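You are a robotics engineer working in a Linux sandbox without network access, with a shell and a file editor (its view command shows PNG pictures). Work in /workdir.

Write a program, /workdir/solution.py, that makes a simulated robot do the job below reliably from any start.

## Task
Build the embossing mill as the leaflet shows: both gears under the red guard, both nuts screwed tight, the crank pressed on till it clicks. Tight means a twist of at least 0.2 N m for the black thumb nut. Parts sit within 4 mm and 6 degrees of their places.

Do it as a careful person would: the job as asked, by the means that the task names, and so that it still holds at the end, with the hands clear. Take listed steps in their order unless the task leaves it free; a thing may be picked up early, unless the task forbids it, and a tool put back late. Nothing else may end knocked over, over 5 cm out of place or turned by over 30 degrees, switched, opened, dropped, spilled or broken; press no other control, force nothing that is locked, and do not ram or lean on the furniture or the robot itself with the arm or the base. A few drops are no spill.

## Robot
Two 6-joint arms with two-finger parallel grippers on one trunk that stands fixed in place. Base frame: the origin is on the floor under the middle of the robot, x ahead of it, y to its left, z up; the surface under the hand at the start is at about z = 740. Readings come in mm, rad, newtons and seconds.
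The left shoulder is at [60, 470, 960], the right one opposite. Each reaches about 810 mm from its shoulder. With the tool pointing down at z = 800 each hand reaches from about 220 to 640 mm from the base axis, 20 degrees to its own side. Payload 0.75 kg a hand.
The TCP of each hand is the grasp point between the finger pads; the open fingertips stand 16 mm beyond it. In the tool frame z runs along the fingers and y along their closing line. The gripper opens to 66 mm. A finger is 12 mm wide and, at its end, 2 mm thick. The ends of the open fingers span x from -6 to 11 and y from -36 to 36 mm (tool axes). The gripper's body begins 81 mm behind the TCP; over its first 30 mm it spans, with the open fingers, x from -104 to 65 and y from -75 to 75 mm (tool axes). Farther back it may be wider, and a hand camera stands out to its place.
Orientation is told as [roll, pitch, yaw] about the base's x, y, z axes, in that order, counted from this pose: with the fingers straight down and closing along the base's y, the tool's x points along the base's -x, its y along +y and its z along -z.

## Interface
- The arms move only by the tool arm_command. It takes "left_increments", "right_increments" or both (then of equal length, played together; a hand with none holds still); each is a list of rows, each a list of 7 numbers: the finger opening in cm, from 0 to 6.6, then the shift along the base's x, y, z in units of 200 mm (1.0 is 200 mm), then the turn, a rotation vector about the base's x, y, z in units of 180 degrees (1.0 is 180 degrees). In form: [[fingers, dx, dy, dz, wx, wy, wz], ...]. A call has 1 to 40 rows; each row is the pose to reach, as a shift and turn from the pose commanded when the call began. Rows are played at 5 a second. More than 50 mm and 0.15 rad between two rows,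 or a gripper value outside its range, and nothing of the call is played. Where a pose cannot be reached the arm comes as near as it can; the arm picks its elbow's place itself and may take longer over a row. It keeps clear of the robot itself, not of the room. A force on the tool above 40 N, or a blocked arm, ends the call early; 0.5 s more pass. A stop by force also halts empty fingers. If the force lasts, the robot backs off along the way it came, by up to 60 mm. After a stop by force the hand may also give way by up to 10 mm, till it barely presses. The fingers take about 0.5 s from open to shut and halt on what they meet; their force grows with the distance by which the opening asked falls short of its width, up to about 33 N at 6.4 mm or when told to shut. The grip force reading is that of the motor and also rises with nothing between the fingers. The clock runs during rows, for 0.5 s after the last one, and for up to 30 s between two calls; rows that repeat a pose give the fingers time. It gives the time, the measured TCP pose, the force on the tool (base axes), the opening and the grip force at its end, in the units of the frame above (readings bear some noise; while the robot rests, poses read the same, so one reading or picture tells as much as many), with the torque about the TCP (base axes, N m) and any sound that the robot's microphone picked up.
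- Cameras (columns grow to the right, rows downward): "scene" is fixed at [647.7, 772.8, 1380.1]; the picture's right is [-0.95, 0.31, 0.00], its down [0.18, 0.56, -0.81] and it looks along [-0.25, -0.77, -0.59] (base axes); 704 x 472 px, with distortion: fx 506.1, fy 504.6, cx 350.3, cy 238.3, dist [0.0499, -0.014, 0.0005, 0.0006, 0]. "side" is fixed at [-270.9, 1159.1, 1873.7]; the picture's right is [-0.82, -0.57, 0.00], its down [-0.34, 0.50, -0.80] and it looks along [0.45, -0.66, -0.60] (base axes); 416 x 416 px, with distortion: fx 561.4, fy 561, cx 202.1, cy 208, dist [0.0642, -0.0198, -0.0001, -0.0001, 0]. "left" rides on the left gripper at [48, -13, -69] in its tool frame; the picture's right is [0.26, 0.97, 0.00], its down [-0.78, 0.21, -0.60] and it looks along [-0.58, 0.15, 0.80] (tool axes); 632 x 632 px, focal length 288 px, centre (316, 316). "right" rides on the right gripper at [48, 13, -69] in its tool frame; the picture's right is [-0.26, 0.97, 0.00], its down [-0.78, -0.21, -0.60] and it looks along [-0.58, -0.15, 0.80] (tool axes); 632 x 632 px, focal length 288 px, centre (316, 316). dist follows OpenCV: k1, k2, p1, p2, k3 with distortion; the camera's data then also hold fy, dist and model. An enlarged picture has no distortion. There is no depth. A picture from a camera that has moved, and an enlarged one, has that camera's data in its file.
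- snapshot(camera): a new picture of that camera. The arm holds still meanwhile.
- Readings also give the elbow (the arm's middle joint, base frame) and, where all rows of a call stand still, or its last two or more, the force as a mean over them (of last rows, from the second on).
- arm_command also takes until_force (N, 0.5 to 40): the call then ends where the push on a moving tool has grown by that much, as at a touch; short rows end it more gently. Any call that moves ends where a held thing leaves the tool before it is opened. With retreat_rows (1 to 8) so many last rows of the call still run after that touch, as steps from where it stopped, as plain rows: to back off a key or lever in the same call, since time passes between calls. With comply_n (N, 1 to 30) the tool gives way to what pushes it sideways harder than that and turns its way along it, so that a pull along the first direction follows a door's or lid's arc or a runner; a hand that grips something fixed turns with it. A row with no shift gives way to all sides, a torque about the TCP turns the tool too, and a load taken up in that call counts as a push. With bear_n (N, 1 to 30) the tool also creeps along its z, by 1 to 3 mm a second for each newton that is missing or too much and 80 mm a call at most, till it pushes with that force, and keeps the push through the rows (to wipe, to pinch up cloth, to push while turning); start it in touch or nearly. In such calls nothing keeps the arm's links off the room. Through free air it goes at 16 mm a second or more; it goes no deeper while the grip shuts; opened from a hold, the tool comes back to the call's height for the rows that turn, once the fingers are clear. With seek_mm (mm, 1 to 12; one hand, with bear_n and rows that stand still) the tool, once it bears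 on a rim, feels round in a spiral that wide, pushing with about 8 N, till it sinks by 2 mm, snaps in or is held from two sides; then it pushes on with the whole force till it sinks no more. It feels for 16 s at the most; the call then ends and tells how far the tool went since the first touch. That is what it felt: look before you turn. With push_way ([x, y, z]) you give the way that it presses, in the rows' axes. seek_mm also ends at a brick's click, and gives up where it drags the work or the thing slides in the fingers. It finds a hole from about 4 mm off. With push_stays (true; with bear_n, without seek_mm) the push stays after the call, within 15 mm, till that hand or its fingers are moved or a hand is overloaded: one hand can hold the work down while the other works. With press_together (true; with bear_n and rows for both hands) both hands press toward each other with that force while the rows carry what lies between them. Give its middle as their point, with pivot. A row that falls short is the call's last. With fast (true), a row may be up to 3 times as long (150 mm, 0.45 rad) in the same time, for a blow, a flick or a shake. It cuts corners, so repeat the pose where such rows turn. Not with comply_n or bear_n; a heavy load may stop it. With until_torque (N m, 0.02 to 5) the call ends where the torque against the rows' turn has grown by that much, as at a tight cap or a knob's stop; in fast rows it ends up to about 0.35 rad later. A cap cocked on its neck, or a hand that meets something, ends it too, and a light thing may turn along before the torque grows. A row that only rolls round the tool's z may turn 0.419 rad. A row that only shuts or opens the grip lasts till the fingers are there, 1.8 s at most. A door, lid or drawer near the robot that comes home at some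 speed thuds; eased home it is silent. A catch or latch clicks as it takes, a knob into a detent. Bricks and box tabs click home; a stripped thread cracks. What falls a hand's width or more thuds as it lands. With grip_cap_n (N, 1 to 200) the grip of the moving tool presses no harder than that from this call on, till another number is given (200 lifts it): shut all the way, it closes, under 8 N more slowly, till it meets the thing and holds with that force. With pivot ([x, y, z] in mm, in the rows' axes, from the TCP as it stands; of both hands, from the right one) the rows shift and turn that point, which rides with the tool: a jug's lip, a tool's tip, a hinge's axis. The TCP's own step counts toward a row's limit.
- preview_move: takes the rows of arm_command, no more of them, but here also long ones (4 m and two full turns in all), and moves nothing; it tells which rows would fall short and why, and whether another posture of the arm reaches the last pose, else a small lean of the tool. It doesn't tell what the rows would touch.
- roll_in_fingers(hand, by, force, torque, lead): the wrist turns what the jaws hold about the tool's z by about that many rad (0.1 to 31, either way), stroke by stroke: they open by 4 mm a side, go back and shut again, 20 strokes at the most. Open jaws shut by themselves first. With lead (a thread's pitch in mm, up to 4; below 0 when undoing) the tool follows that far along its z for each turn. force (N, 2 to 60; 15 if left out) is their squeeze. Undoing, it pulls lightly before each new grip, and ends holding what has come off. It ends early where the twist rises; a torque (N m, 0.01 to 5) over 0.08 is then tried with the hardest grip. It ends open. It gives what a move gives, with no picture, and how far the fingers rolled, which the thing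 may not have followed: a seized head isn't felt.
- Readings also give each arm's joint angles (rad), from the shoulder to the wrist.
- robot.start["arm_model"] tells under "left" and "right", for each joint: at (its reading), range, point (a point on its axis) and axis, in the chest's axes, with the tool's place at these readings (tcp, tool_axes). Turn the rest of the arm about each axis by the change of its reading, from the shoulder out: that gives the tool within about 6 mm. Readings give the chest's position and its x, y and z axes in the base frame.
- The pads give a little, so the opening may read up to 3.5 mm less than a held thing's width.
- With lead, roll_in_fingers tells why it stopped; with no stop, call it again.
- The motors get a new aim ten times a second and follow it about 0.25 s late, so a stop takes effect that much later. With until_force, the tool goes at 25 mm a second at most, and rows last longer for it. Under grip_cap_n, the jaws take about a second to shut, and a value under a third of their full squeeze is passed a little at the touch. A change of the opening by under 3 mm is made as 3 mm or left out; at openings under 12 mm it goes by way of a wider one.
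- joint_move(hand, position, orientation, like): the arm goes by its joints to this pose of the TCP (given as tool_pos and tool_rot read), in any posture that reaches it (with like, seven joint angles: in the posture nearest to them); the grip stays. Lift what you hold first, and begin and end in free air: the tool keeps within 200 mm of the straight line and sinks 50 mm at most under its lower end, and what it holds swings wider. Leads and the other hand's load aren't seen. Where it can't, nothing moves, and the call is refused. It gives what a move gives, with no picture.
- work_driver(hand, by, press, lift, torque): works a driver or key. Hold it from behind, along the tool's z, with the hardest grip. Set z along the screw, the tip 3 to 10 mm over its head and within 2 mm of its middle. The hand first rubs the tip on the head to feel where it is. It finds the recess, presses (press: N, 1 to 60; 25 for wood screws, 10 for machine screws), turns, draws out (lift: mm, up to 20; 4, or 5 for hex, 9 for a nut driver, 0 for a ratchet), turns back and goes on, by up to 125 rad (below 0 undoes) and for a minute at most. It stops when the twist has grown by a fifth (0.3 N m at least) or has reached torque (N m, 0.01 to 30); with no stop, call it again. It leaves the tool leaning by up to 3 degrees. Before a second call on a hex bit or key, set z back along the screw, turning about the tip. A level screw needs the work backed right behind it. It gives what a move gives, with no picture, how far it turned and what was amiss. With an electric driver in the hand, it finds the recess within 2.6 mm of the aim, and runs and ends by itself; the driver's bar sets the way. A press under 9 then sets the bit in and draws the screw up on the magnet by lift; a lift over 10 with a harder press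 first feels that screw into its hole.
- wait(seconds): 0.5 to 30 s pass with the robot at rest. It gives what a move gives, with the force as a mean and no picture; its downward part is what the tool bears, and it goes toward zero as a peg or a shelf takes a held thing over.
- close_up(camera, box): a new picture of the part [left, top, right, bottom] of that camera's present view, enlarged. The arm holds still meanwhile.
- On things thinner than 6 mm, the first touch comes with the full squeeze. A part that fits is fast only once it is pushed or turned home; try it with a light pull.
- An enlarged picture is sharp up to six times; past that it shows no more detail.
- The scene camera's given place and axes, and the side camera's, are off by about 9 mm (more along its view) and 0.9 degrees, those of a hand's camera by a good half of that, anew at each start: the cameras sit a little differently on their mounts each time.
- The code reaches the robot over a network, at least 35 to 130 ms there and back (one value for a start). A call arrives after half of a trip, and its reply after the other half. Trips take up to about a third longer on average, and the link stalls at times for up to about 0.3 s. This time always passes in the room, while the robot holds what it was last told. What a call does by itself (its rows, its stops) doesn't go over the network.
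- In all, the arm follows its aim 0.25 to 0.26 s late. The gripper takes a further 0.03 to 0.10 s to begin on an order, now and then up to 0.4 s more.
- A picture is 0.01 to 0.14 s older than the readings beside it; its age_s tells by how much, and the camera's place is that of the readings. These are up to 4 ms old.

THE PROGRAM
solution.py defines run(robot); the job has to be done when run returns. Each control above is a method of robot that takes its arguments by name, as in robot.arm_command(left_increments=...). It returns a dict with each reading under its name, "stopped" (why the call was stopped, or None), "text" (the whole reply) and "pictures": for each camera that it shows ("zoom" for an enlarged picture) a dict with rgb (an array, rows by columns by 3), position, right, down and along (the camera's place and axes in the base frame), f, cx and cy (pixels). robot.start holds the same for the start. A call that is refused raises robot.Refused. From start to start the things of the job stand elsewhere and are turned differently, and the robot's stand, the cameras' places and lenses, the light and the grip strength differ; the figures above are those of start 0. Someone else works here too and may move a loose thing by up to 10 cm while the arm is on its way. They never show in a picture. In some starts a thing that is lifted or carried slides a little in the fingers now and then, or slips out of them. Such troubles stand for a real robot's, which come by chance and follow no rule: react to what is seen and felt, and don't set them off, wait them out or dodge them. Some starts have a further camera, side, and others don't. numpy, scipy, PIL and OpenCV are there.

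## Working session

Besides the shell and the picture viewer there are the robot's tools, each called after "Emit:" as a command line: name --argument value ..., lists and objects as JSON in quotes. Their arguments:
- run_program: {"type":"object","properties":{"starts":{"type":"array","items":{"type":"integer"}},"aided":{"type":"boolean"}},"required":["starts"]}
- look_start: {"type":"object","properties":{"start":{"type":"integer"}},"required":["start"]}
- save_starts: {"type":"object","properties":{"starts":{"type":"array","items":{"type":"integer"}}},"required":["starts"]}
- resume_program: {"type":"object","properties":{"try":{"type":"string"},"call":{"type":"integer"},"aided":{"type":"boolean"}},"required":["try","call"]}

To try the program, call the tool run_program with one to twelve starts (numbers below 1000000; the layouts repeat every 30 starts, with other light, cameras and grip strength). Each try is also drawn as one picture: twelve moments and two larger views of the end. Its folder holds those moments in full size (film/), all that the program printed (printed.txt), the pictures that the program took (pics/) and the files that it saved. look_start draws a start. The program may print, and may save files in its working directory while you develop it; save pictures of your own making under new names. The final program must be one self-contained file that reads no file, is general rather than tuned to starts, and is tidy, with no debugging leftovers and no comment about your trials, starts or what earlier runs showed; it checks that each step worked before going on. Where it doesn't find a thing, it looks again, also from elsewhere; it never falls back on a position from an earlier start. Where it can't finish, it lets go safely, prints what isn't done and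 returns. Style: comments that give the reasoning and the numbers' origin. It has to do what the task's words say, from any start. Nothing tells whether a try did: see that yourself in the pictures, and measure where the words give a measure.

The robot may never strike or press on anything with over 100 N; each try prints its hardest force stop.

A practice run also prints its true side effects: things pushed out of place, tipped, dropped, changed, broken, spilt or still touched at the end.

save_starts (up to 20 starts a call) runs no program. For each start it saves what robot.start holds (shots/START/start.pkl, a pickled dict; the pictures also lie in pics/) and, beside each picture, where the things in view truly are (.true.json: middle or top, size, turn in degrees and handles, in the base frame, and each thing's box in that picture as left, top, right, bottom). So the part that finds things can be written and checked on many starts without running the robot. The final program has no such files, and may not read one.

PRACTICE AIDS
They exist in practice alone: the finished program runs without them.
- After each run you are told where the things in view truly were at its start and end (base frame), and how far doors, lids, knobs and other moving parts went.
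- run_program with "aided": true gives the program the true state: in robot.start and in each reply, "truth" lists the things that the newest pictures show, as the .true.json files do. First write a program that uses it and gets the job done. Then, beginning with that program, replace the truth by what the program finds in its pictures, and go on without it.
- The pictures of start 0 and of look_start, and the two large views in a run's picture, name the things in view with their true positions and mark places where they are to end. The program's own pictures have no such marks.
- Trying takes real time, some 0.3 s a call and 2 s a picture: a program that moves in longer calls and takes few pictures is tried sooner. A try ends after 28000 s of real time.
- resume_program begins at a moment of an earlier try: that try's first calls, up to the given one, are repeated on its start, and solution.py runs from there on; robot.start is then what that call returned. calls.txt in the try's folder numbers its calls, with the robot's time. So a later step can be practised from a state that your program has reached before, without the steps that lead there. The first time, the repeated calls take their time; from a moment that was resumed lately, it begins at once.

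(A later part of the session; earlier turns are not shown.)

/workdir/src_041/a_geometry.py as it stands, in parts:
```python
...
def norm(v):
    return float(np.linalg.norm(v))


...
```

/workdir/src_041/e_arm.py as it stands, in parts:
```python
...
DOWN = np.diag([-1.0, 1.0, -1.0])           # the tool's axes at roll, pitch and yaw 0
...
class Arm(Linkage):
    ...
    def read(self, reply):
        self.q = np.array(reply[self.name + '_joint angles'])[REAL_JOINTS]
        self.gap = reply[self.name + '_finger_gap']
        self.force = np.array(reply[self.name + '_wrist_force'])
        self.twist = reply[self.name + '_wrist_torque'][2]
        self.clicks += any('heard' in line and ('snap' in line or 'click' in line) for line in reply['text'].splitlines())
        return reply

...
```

View /tmp/a.png

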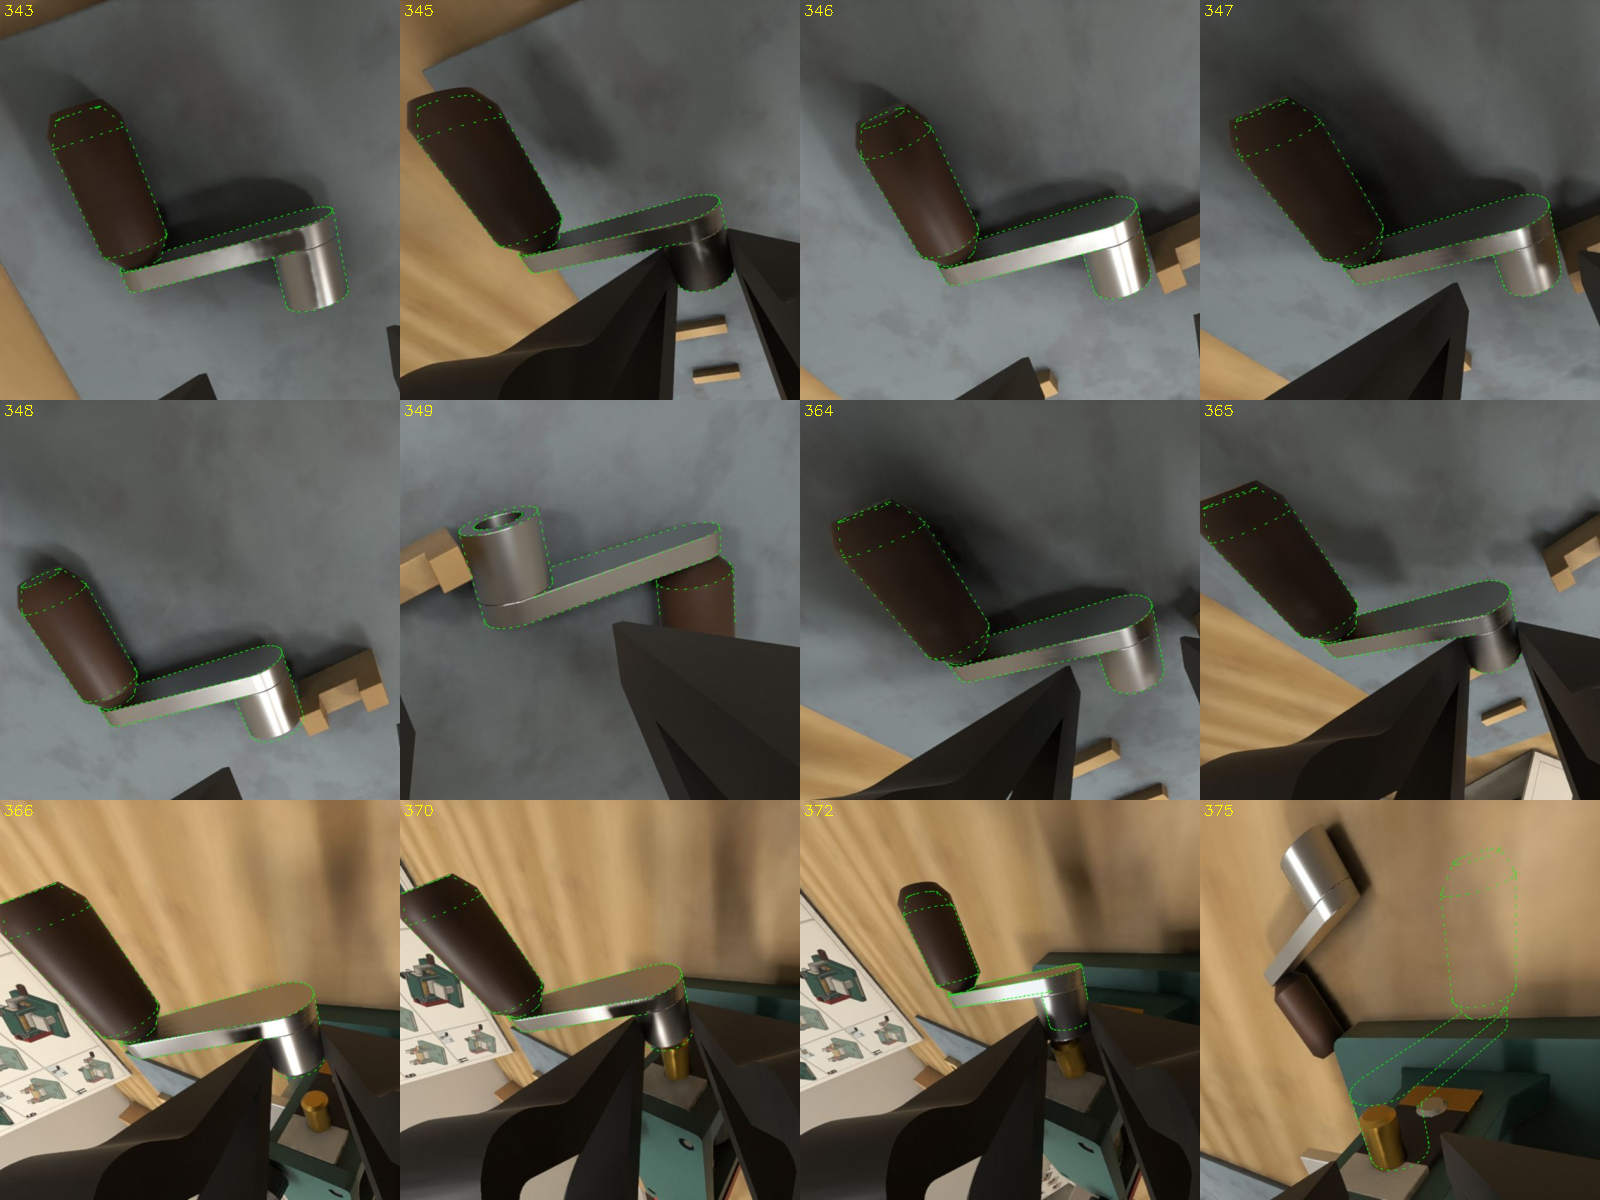

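```bash
cd /workdir; sed -n 1,150p src/g_kinds.py; sed -n 38,52p src/c_models.py; grep -n "failed" src/*.py
```

```text
# ----------------------------------------------------------------------------------------
# How each kind of part can be gripped, how it can lie, and where it belongs.
# ----------------------------------------------------------------------------------------

X, Y = np.eye(3)[:2]
FINGER_SKIN = {side: shape.skin for side, shape in FINGERS.items()}
PALM_SKIN = PALM.skin[np.unique(np.floor(PALM.skin / 11), axis=0, return_index=True)[1]]
# The room that each point of the hand is to keep: none at the tips, 6 mm from the palm on.
HAND_SLACK = (0.06 * (TIP_Z - np.vstack([FINGER_SKIN[1], FINGER_SKIN[-1], PALM_SKIN])[:, 2]) - 1).clip(0, 6)


def hand_points(gap):
    return np.vstack([FINGER_SKIN[1] + Y * gap / 2, FINGER_SKIN[-1] - Y * gap / 2, PALM_SKIN])


def pinches(line, point, width, depth, cost=0.0, low=False, tip_x=TIP_X, sides=32):
    """Grips that close along `line` on `point`, the tips `depth` beyond it, from every side.

    On a `low` part, slanting grips go less deep, for a corner of the tips then hangs lower.
    """
    first = unit(np.cross(line, Y if abs(line[1]) < 1e-6 else X if abs(line[0]) < 1e-6 else UP))
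    grips = []
    for k in range(sides):
        along = rot_exp(line * 2 * np.pi * k / sides) @ first
        tips = point + along * (depth - 5 * low * abs(np.sin(4 * np.pi * k / sides)))
        for y in (line, -line):
            R = np.c_[np.cross(y, along), y, along]
            grips.append((pose(tips - R @ (tip_x, 0, TIP_Z), R), width, cost))
    return grips


def across(axis, point, width, depth, lean, count):
    """Grips across a round body, leaning along its axis by `lean` degrees at the most."""
    lines = [rot_exp(axis * np.pi * k / count) @ Y for k in range(count)]
    return [grip for line in lines for grip in pinches(line, point, width, depth)
            if abs(grip[0][:3, 2] @ axis) <= np.sin(lean * DEG)]


def spins(axis, count):
    return [rot_exp(axis * 2 * np.pi * k / count) for k in range(count)]


def leaning(axis, side, degrees):
    """The way down in the frame of a part that has toppled about `axis`."""
    return rot_exp(axis * side * degrees * DEG) @ -UP


class Kind:
    """grips: tool poses in the part's frame; turns: those that leave it looking the same;
    rests: the ways down in which it can lie; stands: those in which it can be put down."""

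    def __init__(self, name, weight, grips, turns, rests, stands):
        self.name, self.shape, self.weight = name, SHAPES[name], weight
        self.turns, self.rests, self.stands = turns, rests, stands
        # Turned end for end these have the same outline, and from some sides the same look.
        self.flip = pose(self.shape.middle, rot_x(np.pi)) @ pose(-self.shape.middle) if name in ('guard', 'bronze', 'white') else None
        self.leans = (0, 18, 36) if self.shape.radius < 30 else (0, 12)
        # The scores of a fit that is believable, and of one that can be trusted by itself.
        # Shiny round parts show their edges less well than the others, and the red guard better.
        self.least, self.clear = (0.35, 0.43) if name in ('steel', 'brass', 'crank') else (0.42, 0.55)
        if name == 'guard':
            self.least = self.clear = 0.61
        # The large flat parts score 0.65 or more in their seats, and up to 0.55 lying across them.
        self.seated = 0.61 if name in ('plate', 'guard', 'table') else self.least
        grips = [(G, width, cost) for G, width, cost in grips
                 if self.shape.distance(apply(G, hand_points(width + 4))).min() > 0.8]
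        self.grips = np.array([G for G, _, _ in grips])
        self.widths = np.array([width for _, width, _ in grips])
        self.costs = np.array([cost for _, _, cost in grips])

    def apart(self, A, B):
        """How far any corner moves from one pose to the other, turns that don't show left out."""
        corners = apply(A, self.shape.corners)
        return min(np.linalg.norm(apply(B @ pose(R=R), self.shape.corners) - corners, axis=1).max() for R in self.turns)

    def angle(self, A, B):
        """The turn from one pose to the other; for a round part, that of its axis."""
        R = A[:3, :3].T @ B[:3, :3]
        if len(self.turns) > 4:
            axis = unit(rot_log(self.turns[1]))
            return np.arccos(np.clip(axis @ R @ axis, -1, 1))
        return min(norm(rot_log(R @ turn)) for turn in self.turns)

    def resting(self, down, heading=0.0, at=(0, 0, 0)):
        """Its pose when it lies on a level face at `at`, with the middle over that point."""
        other = X if abs(down[0]) < 0.7 else Y
        x = unit(other - down * (other @ down))
        R = rot_z(heading) @ np.array([x, np.cross(x, down), -down])
        offset = -R @ self.shape.middle
        offset[2] = (self.shape.corners @ down).max()
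        return pose(offset + at, R)


def bearing(name, weight, heights, turns, rests):
    """Held by the flanges' faces for fitting; in other ways only to be fetched or turned over."""
    grips = [g for z in heights for g in pinches(X, UP * z, 20.8, 1.0, low=name == 'bronze')]
    grips += [g for z in heights[:1] for g in pinches(Y, UP * z, 30.0, 5.0, 0.5, low=True)]
    grips += [g for y in (-10, 10) for g in pinches(UP, Y * y, 2 * SHAPES[name].high[2], 3.0, 0.8, low=True)]
    return Kind(name, weight, grips, turns, rests, rests)


def roller(name, weight, balance):
    return Kind(name, weight, across(X, X * balance, 30.0, 7.0, 35, 12), spins(X, 24), [-UP], [])


def guard():
    grips = [g for z, cost in ((88, 0.0), (78, 0.3)) for g in pinches(Y, np.array([-2.0, 0, z]), 50.0, 3.0, cost)]
    grips += [g for z, cost in ((52, 0.3), (30, 0.5), (12, 0.7)) for g in pinches(Y, np.array([-2.0, 0, z]), 50.0, 3.0, cost)]
    grips += [g for y in (-19, 19) for z in (60, 80) for g in pinches(X, np.array([0.0, y, z]), 18.8, 3.0, 0.5)]
    return Kind('guard', 0.4, grips, [np.eye(3)], [-UP, -X, X, Y, UP], [-UP, -X, X])


def feed_table():
    grips = [g for y, cost in ((0, 0.0), (-10, 0.1), (10, 0.1), (-16, 0.3), (16, 0.3))
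             for g in pinches(X, np.array([0, y, 56.4]), 58.0, 4.5, cost)]
    grips += [g for x in (0, -12, 12) for g in pinches(Y, np.array([x, 0, 56.4]), 44.0, 4.5, 0.1)]
    grips += pinches(Y, UP * 35, 13.5, 3.0, 0.2) + pinches(X, UP * 35, 23.3, 3.0, 0.2)
    grips += [g for x, y in ((-21, 0), (21, 0), (0, -15), (0, 15), (-21, -14), (21, -14), (-21, 14), (21, 14))
              for g in pinches(UP, np.array([x, y, 56.4]), 7.2, 3.0, 0.4)]
    # Toppled, it lies on an edge of its top and the end of its stem.
    lying = [leaning(axis, side, degrees) for side in (1, -1) for axis, degrees in ((X, 73.9), (Y, 71.8))]
    return Kind('table', 1.0, grips, spins(UP, 2), [-UP, *lying[:2], UP], [-UP, *lying])


def nut():
    """Its axis is kept on the tool's, so that the wrist can turn it."""
    grips = [g for k in range(6) for g in pinches(rot_z(k * np.pi / 6) @ Y, UP * 0, 25.6, 2.5, low=True)]
    return Kind('nut', 0.2, grips, spins(UP, 12), [-UP, UP, X], [-UP, X])


KINDS = {kind.name: kind for kind in (
    Kind('base', 0.0, [g for x in (-POST_X, POST_X) for g in pinches(Y, np.array([x, 0, 42]), 47.8, 0.0)]
         + [g for x in (-POST_X, POST_X) for y in (-17.7, 17.7) for g in pinches(X, np.array([x, y, 30]), 13.4, 0.0, 0.3)],
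         [np.eye(3)], [-UP], []),
    bearing('bronze', 0.5, (-3.0,), spins(UP, 2), [-UP, X, Y, UP]),
    bearing('spacer', 0.2, (5.5, -5.5), spins(UP, 2) + [rot_x(np.pi), rot_y(np.pi)], [-UP, X, Y]),
    bearing('white', 0.1, (2.0,), spins(UP, 2), [-UP, X, Y, UP]),
    roller('steel', 4.0, -6.0),
    roller('brass', 4.0, -4.0),
    Kind('plate', 1.0, [g for x in (0, -15, 15, -28, 28) for depth in (4.0, 2.0)
                        for g in pinches(Y, X * x, 50.0, depth, (x / 30) ** 2 + 0.2 * (4 - depth), low=depth < 4)],
         spins(UP, 2), [-UP], [-UP]),
    nut(), guard(), feed_table(),
    Kind('crank', 0.6, across(X, X * 7.0, 20.0, 6.0, 35, 12), spins(X, 24), [Y, -Y], [Y, -Y]),
)}


class Seat:
    """A part's place in the mill. It goes in against `way`, and can first touch `rise` out,
    where it has to be lined up within `play`.
                  cone(15, 14.2, 0, 30.2, 31, sides=32), cone(6, 6, 0, -59, -31), cone(6, 6, 0, 31, end),
                  prism(circle(16.6), 0, -67, -59, edges=False)], (), 2.0)


def crank_shape():
    """The origin is the bore's mouth; the arm points along -z."""
    knob = (0, -48.5)
    arm = np.vstack([circle(10, (0, 0), 8, 0, np.pi), circle(7.2, knob, 8, np.pi, 2 * np.pi)])
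    return Shape([cone(10, 10, 0, 0, 17.7), prism(arm, 0, 17.7, 23.6), cone(6, 10, 0, 23.6, 29, knob),
                  cone(10, 10, 0, 29, 56.5, knob), cone(10, 6, 0, 56.5, 62, knob)], [cone(6.2, 6.2, 0, 0, 12)], 2.0)


SHAPES = {
    'base': base_shape(),
    'bronze': bearing_shape(14, [1], 0.15),
src/g_kinds.py:164:        self.failed = []            # the hand's turns in fittings that came to nothing
src/h_room.py:23:        self.failed = []            # the hand's turns in grips of it that came to nothing
src/i_planning.py:82:    """The cost of turning the hand as in an attempt that failed: 1, and half of it 17 degrees off."""
src/i_planning.py:93:    return costs + likeness(tools, thing.failed)
src/i_planning.py:118:    costs += 0.5 * likeness(tools, seat.failed)
src/l_hands.py:215:        thing.failed.append((thing.T @ G)[:3, :3])      # till it has been let go where it should
src/l_hands.py:257:        thing.failed = []
src/o_job.py:261:        seat.failed.append((self.base.T @ goal @ inv(arm.hold))[:3, :3])     # it only counts if there is a next time
```

```bash
cd /workdir; sed -n '/def pick_costs/,$p' src/i_planning.py; sed -n '/def settle/,/^$/p' src/e_arm.py; python3 - <<'EOF'
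import re,glob,numpy as np
rows=[]
for f in glob.glob('/workdir/runs/03[68]_*/log.txt')+glob.glob('/workdir/runs/041_*/log.txt'):
    L=open(f).read().split('\n'); kind='base'
    for i,l in enumerate(L):
        m=re.match(r'\d+ (PLAN|CLEAR) (\w+)',l)
        if m: kind=m.group(2)
        if re.match(r'\d+ pull',l): kind='base'
        if re.match(r'\d+ gap ',l) and 'settle' in L[i-1]:
            v=np.array(re.findall(r'-?\d+\.\d',L[i-1])[:3],float)
            rows.append((np.linalg.norm(v),kind,f.split('/')[-2],l,v,L[i+1][:70]))
rows.sort(key=lambda r:-r[0]); print(len(rows), np.percentile([r[0] for r in rows],[50,90,95,99]))
for r in rows[:32]: print(round(r[0],1),*r[1:])
EOF
```

```text
def pick_costs(arm, thing, things):
    kind = thing.kind
    tools = grounded(thing, things) @ kind.grips
    costs = lifting(arm, tools) + kind.costs
    costs[np.isinf(strain(arm, lifted(tools, -BACK_OFF * tools[:, :3, 2])))] = np.inf
    for g in np.flatnonzero(costs < np.inf):
        costs[g] += best_opening(tools[g], kind.widths[g], things)[0]
    return costs + likeness(tools, thing.failed)


def leaning_strain(arm, tools):
    """Leaned toward the robot, the camera can come down behind the edge of its stand."""
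    eyes = apply_each(tools, arm.mount[:3, 3])
    sights = eyes[..., None, :] + (tools[..., :3, 3] - eyes)[..., None, :] * np.linspace(0, 0.6, 7)[:, None] - 15 * UP
    return 0.3 * strain(arm, tools) + 0.1 * (12 - furniture_clearance(sights).min(-1)).clip(0, None)


def seat_costs(arm, seat, base, things):
    """For each grip the least cost of fitting the part, and the part's pose in the mill for it."""
    kind = seat.kind
    goals = np.array([seat.T @ pose(R=R) for R in kind.turns])
    out = base[:3, :3] @ seat.way
    tools = lifted((base @ goals)[:, None] @ kind.grips, out * seat.early)
    costs = 1.5 * np.maximum(strain(arm, tools), strain(arm, lifted(tools, base[:3, :3] @ seat.outset - out * seat.early)))
    if kind.name == 'nut':
        costs[tools[..., 2, 2] > -0.999] = np.inf
        costs += 0.3 * (np.nan_to_num(arm.solve(tools))[..., 5] * arm.sign + 1).clip(0, None)     # room for a first stroke
    if seat.foot:
        # From outside, the camera sees down the part's side, and so where its foot is.
        sight = unit(apply_each(tools, arm.mount[:3, 3]) - (base @ seat.T)[:3, 3])
        costs += 3 * (0.45 - sight @ base[:3, :3] @ seat.outward).clip(0, None)
        costs += np.minimum(*(leaning_strain(arm, (base @ seat.leaning(side) @ goals)[:, None] @ kind.grips) for side in seat.sides))
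    costs += 0.5 * likeness(tools, seat.failed)
    known = {}
    for s, g in np.argwhere(costs < np.inf):
        key = tuple(tools[s, g].round(2).ravel())
        if key not in known:
            known[key] = crowding(hand_clearance(tools[s, g], kind.widths[g] + 5, things) + 1)
        costs[s, g] += known[key] + kind.costs[g]
    return costs.min(0), goals[costs.argmin(0)]


def lying_places(kind, spots):
    return [kind.resting(down, k * np.pi / 8, (*spot, TABLE_Z)) for spot in spots for down in kind.stands for k in range(16)]


def free_spots(arms, things, radius):
    """Bare places on the table for a part: a few for each arm, and one that both can reach."""
    ground = Ground(things)
    grid = np.stack(np.meshgrid(np.arange(270, 560, 10.0), np.arange(-450, 451, 10.0)), -1).reshape(-1, 2)
    room = ground.room(grid) * on_table(grid, things)
    grid, room = grid[room > radius + 12], room[room > radius + 12]
    reach = [np.linalg.norm(grid - arm.shoulder[:2], axis=1) for arm in arms]
    spots = []
    for miss, count in [(abs(r - 400) / 4, 4) for r in reach] + [(np.maximum(*reach), 1)]:
        merit = np.minimum(room, 110) - miss
        for _ in range(count if len(grid) else 0):
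            spots.append(grid[merit.argmax()])
            merit = np.where(np.linalg.norm(grid - spots[-1], axis=1) < 70, -np.inf, merit)
    return spots


class Step:
    """Which arm takes the part by which grip, and the pose to bring it to."""

    def __init__(self, cost, arm, grip, goal, final):
        self.cost, self.arm, self.grip, self.goal, self.final = cost, arm, grip, goal, final


def plan(arms, thing, seat, base, things, keep_free=()):
    """The first step of the cheapest way to its seat (without one: to a free spot), or None."""
    kind, others = thing.kind, [other for other in things if other is not thing]
    picks = np.array([pick_costs(arm, thing, others) for arm in arms])
    best = None
    if seat:
        ends, goals = map(np.array, zip(*[seat_costs(arm, seat, base, others) for arm in arms]))
        a, g = np.unravel_index((picks + ends).argmin(), picks.shape)
        best = Step(picks[a, g] + ends[a, g], arms[a], g, goals[a, g], True)
    places = lying_places(kind, free_spots(arms, others + list(keep_free), kind.shape.radius))
    if places and not (best and best.cost < REGRIP + 0.5):
        lots = np.reshape(places, (-1, 16, 1, 4, 4))
        stages = np.array([np.vstack([lifting(arm, lot @ kind.grips) for lot in lots]) for arm in arms]) + kind.costs
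        checked = np.zeros(stages.shape, bool)
        for _ in range(300):
            # Backward from the seat: the cost of all that is left once the part lies at each place.
            left, chains = ends if seat else np.zeros_like(picks), []
            for _ in range(3 if seat else 1):
                onward = stages + left[:, None]
                lying = onward.min((0, 2)) + REGRIP
                chains.append((onward, stages + lying[:, None]))
                left = chains[-1][1].min(1)
            totals = np.array([picks + down.min(1) for _, down in chains])
            k, a, g = np.unravel_index(totals.argmin(), totals.shape)
            if not totals[k, a, g] < (best.cost if best else np.inf):
                break
            step = Step(totals[k, a, g], arms[a], g, places[chains[k][1][a, :, g].argmin()], False)
            used = []
            for onward, down in chains[k::-1]:
                p = down[a, :, g].argmin()
                used.append((a, p, g))
                a, g = np.unravel_index(onward[:, p].argmin(), picks.shape)
                used.append((a, p, g))
            # Room for the hand takes long to work out, so only the grips of this series get it.
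            hoped = step.cost
            for a, p, g in {index for index in used if not checked[index]}:
                extra = best_opening(places[p] @ kind.grips[g], kind.widths[g], others)[0]
                checked[a, p, g] = True
                stages[a, p, g] += extra
                step.cost += extra
            best = step if not best or step.cost < best.cost else best
            if best.cost < hoped + 0.4:
                break
    return best if best and best.cost < np.inf else None
    def settle(self, T, mm, tries=2):
        """Goes straight to T, and steps again till the readings are that near. Gives the miss."""
        for _ in range(tries):
            path = self.line(T)
            stopped = self.follow(path)
            miss = change(self.tool(), T)
            if norm(miss[:3]) < 8:
                self.retrim(path[-1])
            note('settle', miss[:3], miss[3:] / DEG, (self.q - self.solve(T)) * 1000, stopped or '')
            if stopped or (norm(miss[:3]) < mm and norm(miss[3:]) < 0.01 * mm):
                break
        return miss

705 [1.50996689 2.41867732 3.38870899 8.0893797 ]
23.4 crank 041_start269 865 gap 0.0 20.0  [ -7.5   2.5 -22. ] 865 SETBACK the fingers did not close on it  @fill>bring>pick>close_on
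22.8 crank 041_start269 925 gap 0.0 20.0  [ -6.6   1.7 -21.8] 925 SETBACK the fingers did not close on it  @fill>bring>pick>close_on
22.7 crank 041_start269 901 gap 0.0 20.0  [ -5.4   2.1 -21.9] 901 SETBACK the fingers did not close on it  @fill>bring>pick>close_on
21.7 crank 041_start269 883 gap 0.0 20.0  [ -6.5   1.4 -20.7] 883 SETBACK the fingers did not close on it  @fill>bring>pick>close_on
13.2 spacer 041_start244 348 gap 0.0 30.0  [ -8.3   0.4 -10.2] 348 SETBACK the fingers did not close on it  @fill>bring>pick>close_on
9.5 table 038_start222 759 gap 7.2 58.0  [-3.2 -0.9 -8.9] 759 SETBACK the fingers did not close on it  @fill>bring>pick>close_on
8.3 crank 041_start269 943 gap 19.2 20.0  [-3.2  2.9 -7.1] 945 held 0.57 10 [ 0.3 -0.3  0.4] [-1.5  0.3  1.3] 19.2 #365
8.2 crank 041_start269 911 gap 25.0 20.0  [-1.2  1.3 -8. ] 911 SETBACK the fingers did not close on it  @fill>bring>pick>close_on
5.6 white 038_start229 535 gap 28.8 30.0  [-0.1 -2.7 -4.9] 537 held 0.74 10 [ 0.5 -0.1  0.1] [-0.1 -0.6  0.2] 28.8 #183
5.3 base 036_start184 127 gap 13.9 13.4  [-3.8 -0.7 -3.7] 128   pulled [-9.1  2.3 -5.0] [17.7  3.6 -0.3] 13.9 [383.5   9.6 -65.9
5.1 white 038_start233 392 gap 20.0 20.8  [-1.6  2.8 -4. ] 394 held 0.66 10 [-1.5  0.2 -1.4] [-0.6  2.1 -0.8] 20.0 #160
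5.1 plate 041_start248 441 gap 49.6 50.0  [-1.6 -1.3 -4.7] 443 held 0.91 0 [ 0.1 -0.0 -0.3] [-0.4 -0.2  0.1] 49.6 #174
4.6 white 036_start203 258 gap 28.9 30.0  [-2.3 -0.9 -3.9] 260 held 0.66 10 [-1.8  0.1 -0.4] [-0.4 -0.8  0.2] 28.9 #59
4.6 nut 038_start222 117 gap 24.3 25.6  [-1.2 -0.7 -4.4] 119 held 0.65 10 [1.2 0.0 0.8] [-0.0 -0.3  0.3] 24.3 #18
4.6 base 038_start222 164 gap 14.1 13.4  [-1.3 -1.  -4.3] 165   pulled [-6.4  2.5 -4.0] [15.0  4.8 -0.2] 14.1 [465.5 -81.3 -48.5
4.5 base 041_start269 116 gap 48.5 47.8  [-1.5  1.2 -4.1] 117   pulled [-12.2  -5.1  -5.6] [10.3  6.2  0.0] 48.5 [463.2  -1.2 -5
4.4 table 041_start260 1076 gap 57.1 58.0  [-0.3 -1.4 -4.2] 1078 held 0.68 10 [-1.3 -0.4  0.1] [ 0.3 -0.4  0.2] 57.1 #423
4.4 base 036_start180 207 gap 48.6 47.8  [-1.4  2.8 -3.1] 208   pulled [-12.7  -6.6  -2.4] [18.7  4.8  0.9] 48.6 [304.9  19.7 -8
4.3 crank 038_start229 1024 gap 19.2 20.0  [-2.  -0.3 -3.8] 1026 held 0.54 10 [ 0.7 -0.3 -0.7] [-0.7 -0.2  1.3] 19.2 #365
4.2 spacer 041_start251 288 gap 19.8 20.8  [-1.9  0.7 -3.7] 290 held 0.66 10 [ 0.9  0.0 -0.3] [ 0.1  0.5 -0.3] 19.8 #105
4.1 bronze 038_start234 204 gap 20.0 20.8  [-2.5  1.8 -2.7] 206 held 0.62 10 [-1.7  0.0 -0.7] [0.8 0.4 0.3] 20.0 #46
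4.0 nut 041_start249 645 gap 24.1 25.6  [-3.   0.2 -2.7] 647 held 0.54 10 [ 1.6 -0.1 -0.1] [-0.0  0.1  0.1] 24.1 #251
4.0 bronze 038_start215 124 gap 19.8 20.8  [-2.   1.8 -3. ] 126 held 0.69 10 [-1.4  0.1 -0.0] [-0.2  0.5 -1.4] 19.8 #11
4.0 base 036_start193 127 gap 14.0 13.4  [ 0.6 -1.9  3.5] 128   pulled [-6.2 -5.8  2.9] [10.8  5.8 -4.3] 14.0 [ 437.3  -52.4 -12
4.0 base 038_start223 114 gap 48.4 47.8  [-0.6 -1.4 -3.7] 115   pulled [-6.9 -0.4 -5.3] [23.1 10.0 -0.3] 48.4 [ 496.6  -41.0 -12
3.8 white 038_start222 431 gap 19.8 20.8  [-2.2  0.1 -3.1] 433 held 0.62 10 [-0.0 -0.1  0.3] [ 0.5 -0.6 -0.4] 19.8 #168
3.8 table 036_start205 259 gap 57.4 58.0  [0.9 1.6 3.3] 261 held 0.55 10 [ 2.5 -0.1 -0.8] [ 0.1 -0.2  0.5] 57.4 #75
3.8 bronze 041_start244 227 gap 20.3 20.8  [ 0.8 -0.7  3.6] 229 held 0.6 10 [1.8 0.0 0.4] [-0.2 -0.6 -0.1] 20.3 #32
3.7 table 036_start184 162 gap 13.1 13.5  [-0.6  1.  -3.5] 163     SAID arm_command stopped in row 6 (left hand): the held thing 
3.7 white 041_start269 389 gap 19.9 20.8  [-1.   1.2 -3.3] 391 held 0.58 10 [-1.9  0.1  1.2] [0.1 1.0 0.2] 19.9 #161
3.6 bronze 038_start233 238 gap 20.0 20.8  [-2.1  0.7 -2.9] 240 held 0.59 10 [ 0.1  0.1 -1.5] [ 0.0 -0.2 -0.2] 20.0 #58
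3.6 guard 041_start269 673 gap 49.4 50.0  [ 0.4  1.3 -3.3] 675 held 0.97 3 [-2.6  0.5 -0.9] [-0.2  0.1  0.2] 49.4 #264
```

```bash
cd /workdir; sed -n 15,30p src/h_room.py; sed -n 60,86p src/i_planning.py; python3 - <<'EOF'
import re,glob,numpy as np,collections
rows=[]; cr=collections.defaultdict(list)
for f in glob.glob('/workdir/runs/03[68]_*/log.txt')+glob.glob('/workdir/runs/041_*/log.txt'):
    L=open(f).read().split('\n'); kind='base'
    for i,l in enumerate(L):
        m=re.match(r'\d+ (PLAN|CLEAR) (\w+)',l)
        if m: kind=m.group(2)
        if re.match(r'\d+ +(DOWN|FELT|LOWERED)',l):
            v=np.array(re.findall(r'-?\d+\.\d+',l)[:8],float)
            rows.append((np.linalg.norm(v[:3]),kind,f.split('/')[-2],l[:110]))
            if kind=='crank' and '041' in f: cr[f.split('/')[-2]].append(l[:100])
rows.sort(key=lambda r:-r[0]); print(len(rows), np.percentile([r[0] for r in rows],[50,90,95,99]))
for r in rows[:14]: print(round(r[0],1),*r[1:])
for k,v in cr.items(): print(k,*v,sep='\n   ')
EOF
for s in 251 260 244; do grep -B7 -A3 -E "SETBACK (the base is not|the arm was stopped|the fingers did not)" runs/041_start$s/log.txt | cut -c1-170; echo; done
```

```text
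    def __init__(self, shape, T, kind=None, cov=None):
        self.shape, self.T, self.kind, self.cov = shape, T, kind, cov
        self.fitted = None          # its pose in the mill's frame, once it is in the mill
        self.origin = T             # where it was last picked up
        self.lost = False           # it was not seen where it should be
        self.sureness = 0.0         # log odds that it is not end for end
        self.balked = []            # the ways in which it did not follow a shove
        self.failed = []            # the hand's turns in grips of it that came to nothing

    def centre(self):
        return apply(self.T, self.shape.middle)

    def corners(self):
        return apply(self.T, self.shape.corners)

def best_opening(T, width, things):
    """(cost, opening) for coming in to a grip: wide is surer, unless it is crowded."""
    options = []
    for spare, cost in ((14, 0.0), (7, 0.4)):
        gap = min(width + spare, FULL_GAP)
        room = hand_clearance(T, gap, things)
        for back in (12, BACK_OFF) if room > 0.5 else ():
            room = min(room, hand_clearance(shifted(T, -back * T[:3, 2]), gap, things))
        options.append((cost + crowding(room), gap))
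        if options[0][0] < 0.4:
            break
    return min(options)


def grounded(thing, things):
    """Its pose, lifted out of the mat or table into which the readings' errors may have sunk it."""
    corners = thing.corners()
    sunk = -clearance(corners, np.zeros(len(corners)), [other for other in things if not other.kind])
    return shifted(thing.T, UP * np.clip(sunk, 0, 5))


def likeness(tools, failures):
    """The cost of turning the hand as in an attempt that failed: 1, and half of it 17 degrees off."""
    return sum(np.exp(8 * ((tools[..., :3, :3] * R).sum((-1, -2)) - 3)) for R in failures)


def pick_costs(arm, thing, things):
528 [0.70710678 1.77453797 2.41929661 5.25526454]
22.7 crank 041_start269 956   DOWN [  0.0  12.2 -19.2] over entry -11.17 left 0.83 [-4.0 14.7  8.3] [ 1.8 -0.4 -3.4] 
13.5 crank 038_start229 1091   LOWERED [  0.0   8.3 -10.7] over entry -0.24 left 11.76 [0.3 6.4 5.4] [-0.6  3.9  5.2] 
13.3 crank 038_start229 1088   FELT [  0.0   7.7 -10.9] over entry -8.86 left 3.14 [-0.0 26.0 17.7] [ 0.2 -1.7 -3.2] 
7.1 crank 038_start229 1146   FELT [0.0 2.6 6.6] over entry -2.3 left 9.7 [  0.8  21.8 -12.3] [-2.4 -2.3 -4.6] 
5.3 crank 038_start229 1175   FELT [0.0 1.1 5.2] over entry 1.12 left 13.12 [ 1.7 -0.3  0.5] [ -8.4 -12.7  -1.9] 
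5.3 crank 038_start235 789   FELT [0.0 0.8 5.2] over entry -9.16 left 2.84 [ 5.2  4.1 -1.9] [-8.9 -9.1 -4.3] 
5.2 crank 038_start229 1214   FELT [ 0.0 -2.1  4.8] over entry 2.18 left 14.18 [-1.9 -0.0  1.4] [-11.3 -12.6   5.1] 
5.2 crank 038_start235 793   LOWERED [ 0.0 -0.4  5.2] over entry -8.11 left 3.89 [ 0.5 -0.6  1.2] [-12.3 -23.2   5.6] 
5.1 crank 041_start247 831   DOWN [ 0.0  0.0 -5.1] over entry -2.13 left 9.87 [-0.6  0.0  0.4] [-1.9 -5.9 -4.7] 
5.1 crank 038_start229 1172   DOWN [0.0 1.3 4.9] over entry 0.97 left 12.97 [2.0 0.1 0.1] [15.4 18.1  4.8] 
5.0 crank 038_start235 795   LOWERED [ 0.0 -1.0  4.9] over entry -8.5 left 3.5 [ 0.1 -0.2  1.7] [-17.7 -28.5   4.3] 
4.9 crank 038_start235 791   LOWERED [ 0.0 -0.0  4.9] over entry -8.11 left 3.89 [ 0.1 -0.1  1.2] [ -9.2 -17.2   4.7] 
4.6 crank 038_start229 1211   DOWN [ 0.0 -2.4  3.9] over entry 1.93 left 13.93 [-1.1  0.2  1.2] [15.0 17.8  5.1] 
4.2 crank 038_start229 1193   DOWN [ 0.0 -2.4  3.5] over entry 1.84 left 13.84 [-1.4  0.2  0.9] [10.9 11.6  6.4] 
041_start251
   882   DOWN [ 0.0 -0.1  2.4] over entry -8.36 left 3.64 [ 0.7  4.4 -2.6] [-6.1 -6.2 -3.1] 
   884   LOWERED [0.0 0.6 1.6] over entry -11.43 left 0.57 [ 0.1  0.4 -0.0] [14.4 10.2  3.0] 
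041_start262
   852   DOWN [ 0.0 -1.1 -0.5] over entry -8.43 left 3.57 [0.1 0.3 0.2] [ 7.2  7.6 -3.9] 
   854   LOWERED [ 0.0  0.0 -0.4] over entry -14.01 left -2.01 [-0.1 -0.1 -0.2] [ 0.9  1.9 -2.9] 
041_start244
   986   DOWN [ 0.0 -0.5  0.6] over entry -8.08 left 3.92 [ 0.1  1.4 -1.1] [ 4.9  4.7 -3.4] 
   988   LOWERED [0.0 1.1 2.1] over entry -12.09 left -0.09 [-1.5  1.0  0.6] [-12.7 -16.0  -3.3] 
041_start248
   814   DOWN [ 0.0 -0.2 -0.6] over entry -7.64 left 4.36 [ 0.5  2.8 -2.1] [-6.6 -5.5 -5.0] 
   816   LOWERED [ 0.0 -0.5 -0.9] over entry -13.42 left -1.42 [-0.1  0.3 -0.2] [-4.0 -4.6 -2.1] 
041_start246
   840   DOWN [ 0.0 -0.6  1.7] over entry -8.17 left 3.83 [ 0.4  0.6 -0.3] [-5.8 -5.1 -3.7] 
   842   LOWERED [ 0.0 -0.2  0.6] over entry -12.85 left -0.85 [ 0.2 -0.0 -0.1] [-1.2 -1.6 -1.8] 
041_start269
   956   DOWN [  0.0  12.2 -19.2] over entry -11.17 left 0.83 [-4.0 14.7  8.3] [ 1.8 -0.4 -3.4] 
041_start260
   1114   DOWN [ 0.0 -1.3 -0.3] over entry -7.98 left 4.02 [-0.1  1.3 -0.4] [-2.6 -2.9 -4.3] 
   1116   LOWERED [ 0.0  0.3 -0.3] over entry -13.3 left -1.3 [ 0.2 -0.7 -0.6] [ 6.6  6.5 -1.2] 
041_start268
   905   DOWN [ 0.0 -0.4  0.3] over entry -8.5 left 3.5 [0.6 0.4 0.0] [ 3.2  2.9 -3.1] 
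   907   LOWERED [ 0.0  0.4 -0.3] over entry -14.02 left -2.02 [-0.0  0.1  0.0] [-6.8 -6.0 -3.7] 
041_start247
   831   DOWN [ 0.0  0.0 -5.1] over entry -2.13 left 9.87 [-0.6  0.0  0.4] [-1.9 -5.9 -4.7] 
   837   DOWN [0.0 0.0 1.7] over entry -7.77 left 4.23 [-0.8  0.4  0.3] [ 1.4  1.5 -2.8] 
   839   LOWERED [0.0 0.7 2.1] over entry -13.62 left -1.62 [-0.3  0.1  0.3] [-0.8 -2.5 -2.7] 
041_start249
   870   DOWN [ 0.0 -1.7 -1.4] over entry -8.17 left 3.83 [-0.0  1.0 -0.3] [ 7.2  6.5 -2.4] 
   872   LOWERED [ 0.0 -0.9 -0.6] over entry -13.76 left -1.76 [-0.2 -0.0  0.0] [ 0.2  0.4 -3.8] 
887 base 0.68 208 #379
888 see crank 0.22 215 [-1.3  3.4  0.7] [-1.2 14.9  3.0] [331.2 -42.1 821.1] #380
889 travel [0.4 0.1 6.0] [-0.6 15.2 -3.2  4.9  3.3 -2.5]  
890 base 0.76 247 #381
891 see crank 0.23 213 [ 6.4 -1.5  3.6] [ 3.7 15.2 -0.3] [338.7 -47.0 824.0] #382
894 travel [-1.6 -1.4  1.7] [-2.9  1.5  2.3 -3.4 -0.6 -4.8]  
895 base 0.72 34 #383
895 SETBACK the base is not where it was  @fill>bring>fit>check_seat>check_base
898 travel [ 0.7  0.4 -2.9] [ 1.3 -7.4  2.5  1.0 -4.7  3.6]  
899 base 0.7 263 #384
900 travel [ 1.7 -1.2  1.3] [ 1.5 -2.1  7.3 -0.4 -1.3 -0.3]  

269 see bronze 0.68 207 [-0.9 -0.6  0.7] [-1.4  1.9 -0.1] [342.1 328.7 747.1] #59
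270 settle [ 1.0 -0.8  0.9] [-0.1  0.1 -0.2] [ 0.7 -0.4  5.7 -3.0 -6.3  7.0]  
271 gap 20.1 20.8 
273 held 0.68 10 [0.4 0.1 0.4] [ 0.4 -0.2  0.4] 20.1 #60
273   flip bronze 0.68 157 0.65 124 0.8 
274     SAID arm_command stopped in row 5 (left hand): the held thing left the tool; the commanded pose is now the measured one 
274 travel [ -44.4 -366.2  -22.7] [-747.1 -639.7  965.5  210.9  -47.7 1913.7] stopped in row 5 (left hand): the held thing left the tool; the commanded pose is now the me
274 SETBACK the arm was stopped on its way  @fill>bring>fit>__init__>travel
278 travel [-0.1 -0.4  0.6] [-1.3 -1.6  4.3 -2.8 -5.8  5.9]  
280 SURVEY 1 0 ['bronze'] cpu 116
281 travel [ 1.1 -0.3 -0.5] [-2.8 -2.3  0.8  3.9  6.0 -9.4]  

341 PLAN spacer 5.99 left False [381.9 194.2 746.7] [290.0 320.0 755.5] 
342 travel [-1.8 -1.2 -0.5] [-3.0  1.3 -5.5 -3.3  2.8 -1.2]  
343 see spacer 0.67 225 [ 1.3 -0.0  2.6] [-0.7  1.0 -0.0] [383.2 194.2 749.3] #102
345 see spacer 0.75 231 [ 0.2 -0.0  0.4] [-0.1 -0.8  0.1] [383.4 194.1 749.8] #103
346 settle [ -9.3   0.8 -10.6] [ 0.9  0.7 -1.1] [-11.0 -15.0 -16.5   6.7  11.9   9.4]  
347 settle [ -8.3   0.4 -10.2] [ 0.8  0.7 -1.1] [-11.0 -17.0 -10.5   8.7   7.9   7.4]  
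348 gap 0.0 30.0 
348 SETBACK the fingers did not close on it  @fill>bring>pick>close_on
351 PLAN spacer 8.21 left False [383.4 194.1 749.8] [340.0 200.0 750.4] 
352 travel [-0.1  0.7 -0.2] [ 1.1  0.5 -1.8 -0.3  0.2 -0.4]  
353 see spacer 0.74 238 [-5.9 -8.5 -0.9] [0.7 0.0 0.6] [377.5 185.7 748.9] #104
```

```bash
cd /workdir; R=runs/041_start251/fit; awk '$1>=884 && $1<=946' runs/041_start251/log.txt | grep -v -E "travel|settle" | cut -c1-130; python3 dev/mont.py 3 450 $R/377.jpg $R/380.jpg $R/382.jpg; sed -n '/^def refine/,/^def /p' src/d_vision.py
```

```text
884 held 0.5 0 [-0.1 -0.0  0.1] [ 0.5 -0.3  0.0] 19.2 #377
884 local 0.7 103 [-0.6 -0.2 -0.3] #378
884   LOWERED [0.0 0.6 1.6] over entry -11.43 left 0.57 [ 0.1  0.4 -0.0] [14.4 10.2  3.0] 
887 base 0.68 208 #379
888 see crank 0.22 215 [-1.3  3.4  0.7] [-1.2 14.9  3.0] [331.2 -42.1 821.1] #380
890 base 0.76 247 #381
891 see crank 0.23 213 [ 6.4 -1.5  3.6] [ 3.7 15.2 -0.3] [338.7 -47.0 824.0] #382
895 base 0.72 34 #383
895 SETBACK the base is not where it was  @fill>bring>fit>check_seat>check_base
899 base 0.7 263 #384
901 base 0.83 72 #385
904 holder 49.6 5.04 
907 base 0.75 232 #386
911   PUSH 0 [83.7  0.7 81.1] [ 1.4  0.8 -1.4] 0  
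912   PUSH 5 [82.0 -1.4 80.8] [ 1.9 -1.7 -2.6] 0  
913   PUSH 10 [81.5 -1.9 79.9] [ 5.7 -3.3 -3.3] 0  
914   PUSH 15 [81.3 -2.0 80.7] [ 4.7 -8.7 -1.3] 0  
915   PUSH 20 [80.8 -1.8 81.3] [  1.1 -13.9  -3.8] 0  
916   PUSH 25 [80.9 -2.4 81.3] [  6.8 -13.2  -4.7] 0  
917   PUSH 30 [80.8 -3.5 80.7] [ -0.8 -21.8  -2.6] 0  
918     SAID arm_command heard: snap 
918   PUSH 35 [79.5 -4.0 79.6] [  6.4 -23.8  -2.4] 1  
927 base 0.76 268 #387
928 see crank 0.49 218 [ 0.3  1.1 -0.2] [-0.0  2.6 -0.1] [332.3 -38.5 820.2] #388
928 SITS [-6.1  0.4  0.0] 0.22 
928 CHECKPOINT crank 1512.7 cpu 273 MB 233 
930 base 0.73 137 #389
931 see plate 0.77 202 [0.1 0.5 0.4] [0.1 1.6 0.2] [327.6  16.6 843.7] #390
931 SITS [-0.5  0.2  0.4] 1.61 
932 see nut 0.61 175 [-0.7 -0.2  0.6] [-0.3  0.5  0.2] [348.1 -26.6 855.8] #391
932 SITS [ 0.1 -0.7  1.5] 0.61 
933 see nut 0.63 179 [-0.2 -1.2  1.2] [-0.4 -0.2  0.7] [306.1  57.4 856.0] #392
933 SITS [ 1.2 -0.3  1.7] 0.45 
934   flip guard 0.91 77 0.61 108 0.8 
934 see guard 0.91 77 [-0.4 -0.3 -1.1] [-0.9  0.1  0.1] [322.2  82.0 743.7] #393
934 SITS [ 0.3 -0.4  0.0] 0.92 
935 see table 0.81 64 [ 1.3 -1.4 -2.4] [-1.9 -1.1 -0.9] [378.7  18.4 742.4] #394
935 SITS [1.5 1.2 0.0] 2.41 
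936 see table 0.76 93 [ 0.6  0.7 -2.2] [ 0.7 -1.3  0.0] [278.3  13.1 742.6] #395
936 SITS [-0.7  0.6  0.0] 1.46 
937 see crank 0.54 57 [-0.2 -1.1  0.3] [0.5 0.0 0.2] [331.4 -39.8 820.7] #396
941 base 0.68 165 #397
941    SURPRISE 52.5 0.68 
942 see crank 0.92 12 [-1.4 -0.3  0.3] [-0.4  2.2 -1.0] [333.5 -39.9 820.7] #398
944 base 0.62 184 #399
945 see crank 0.69 139 [-0.4 -0.8  0.1] [-0.0 -0.2  0.0] [333.1 -39.3 820.5] #400
945 SITS [-5.3 -0.5  0.1] 0.17 
946 END 1531.0 cpu 276 
```

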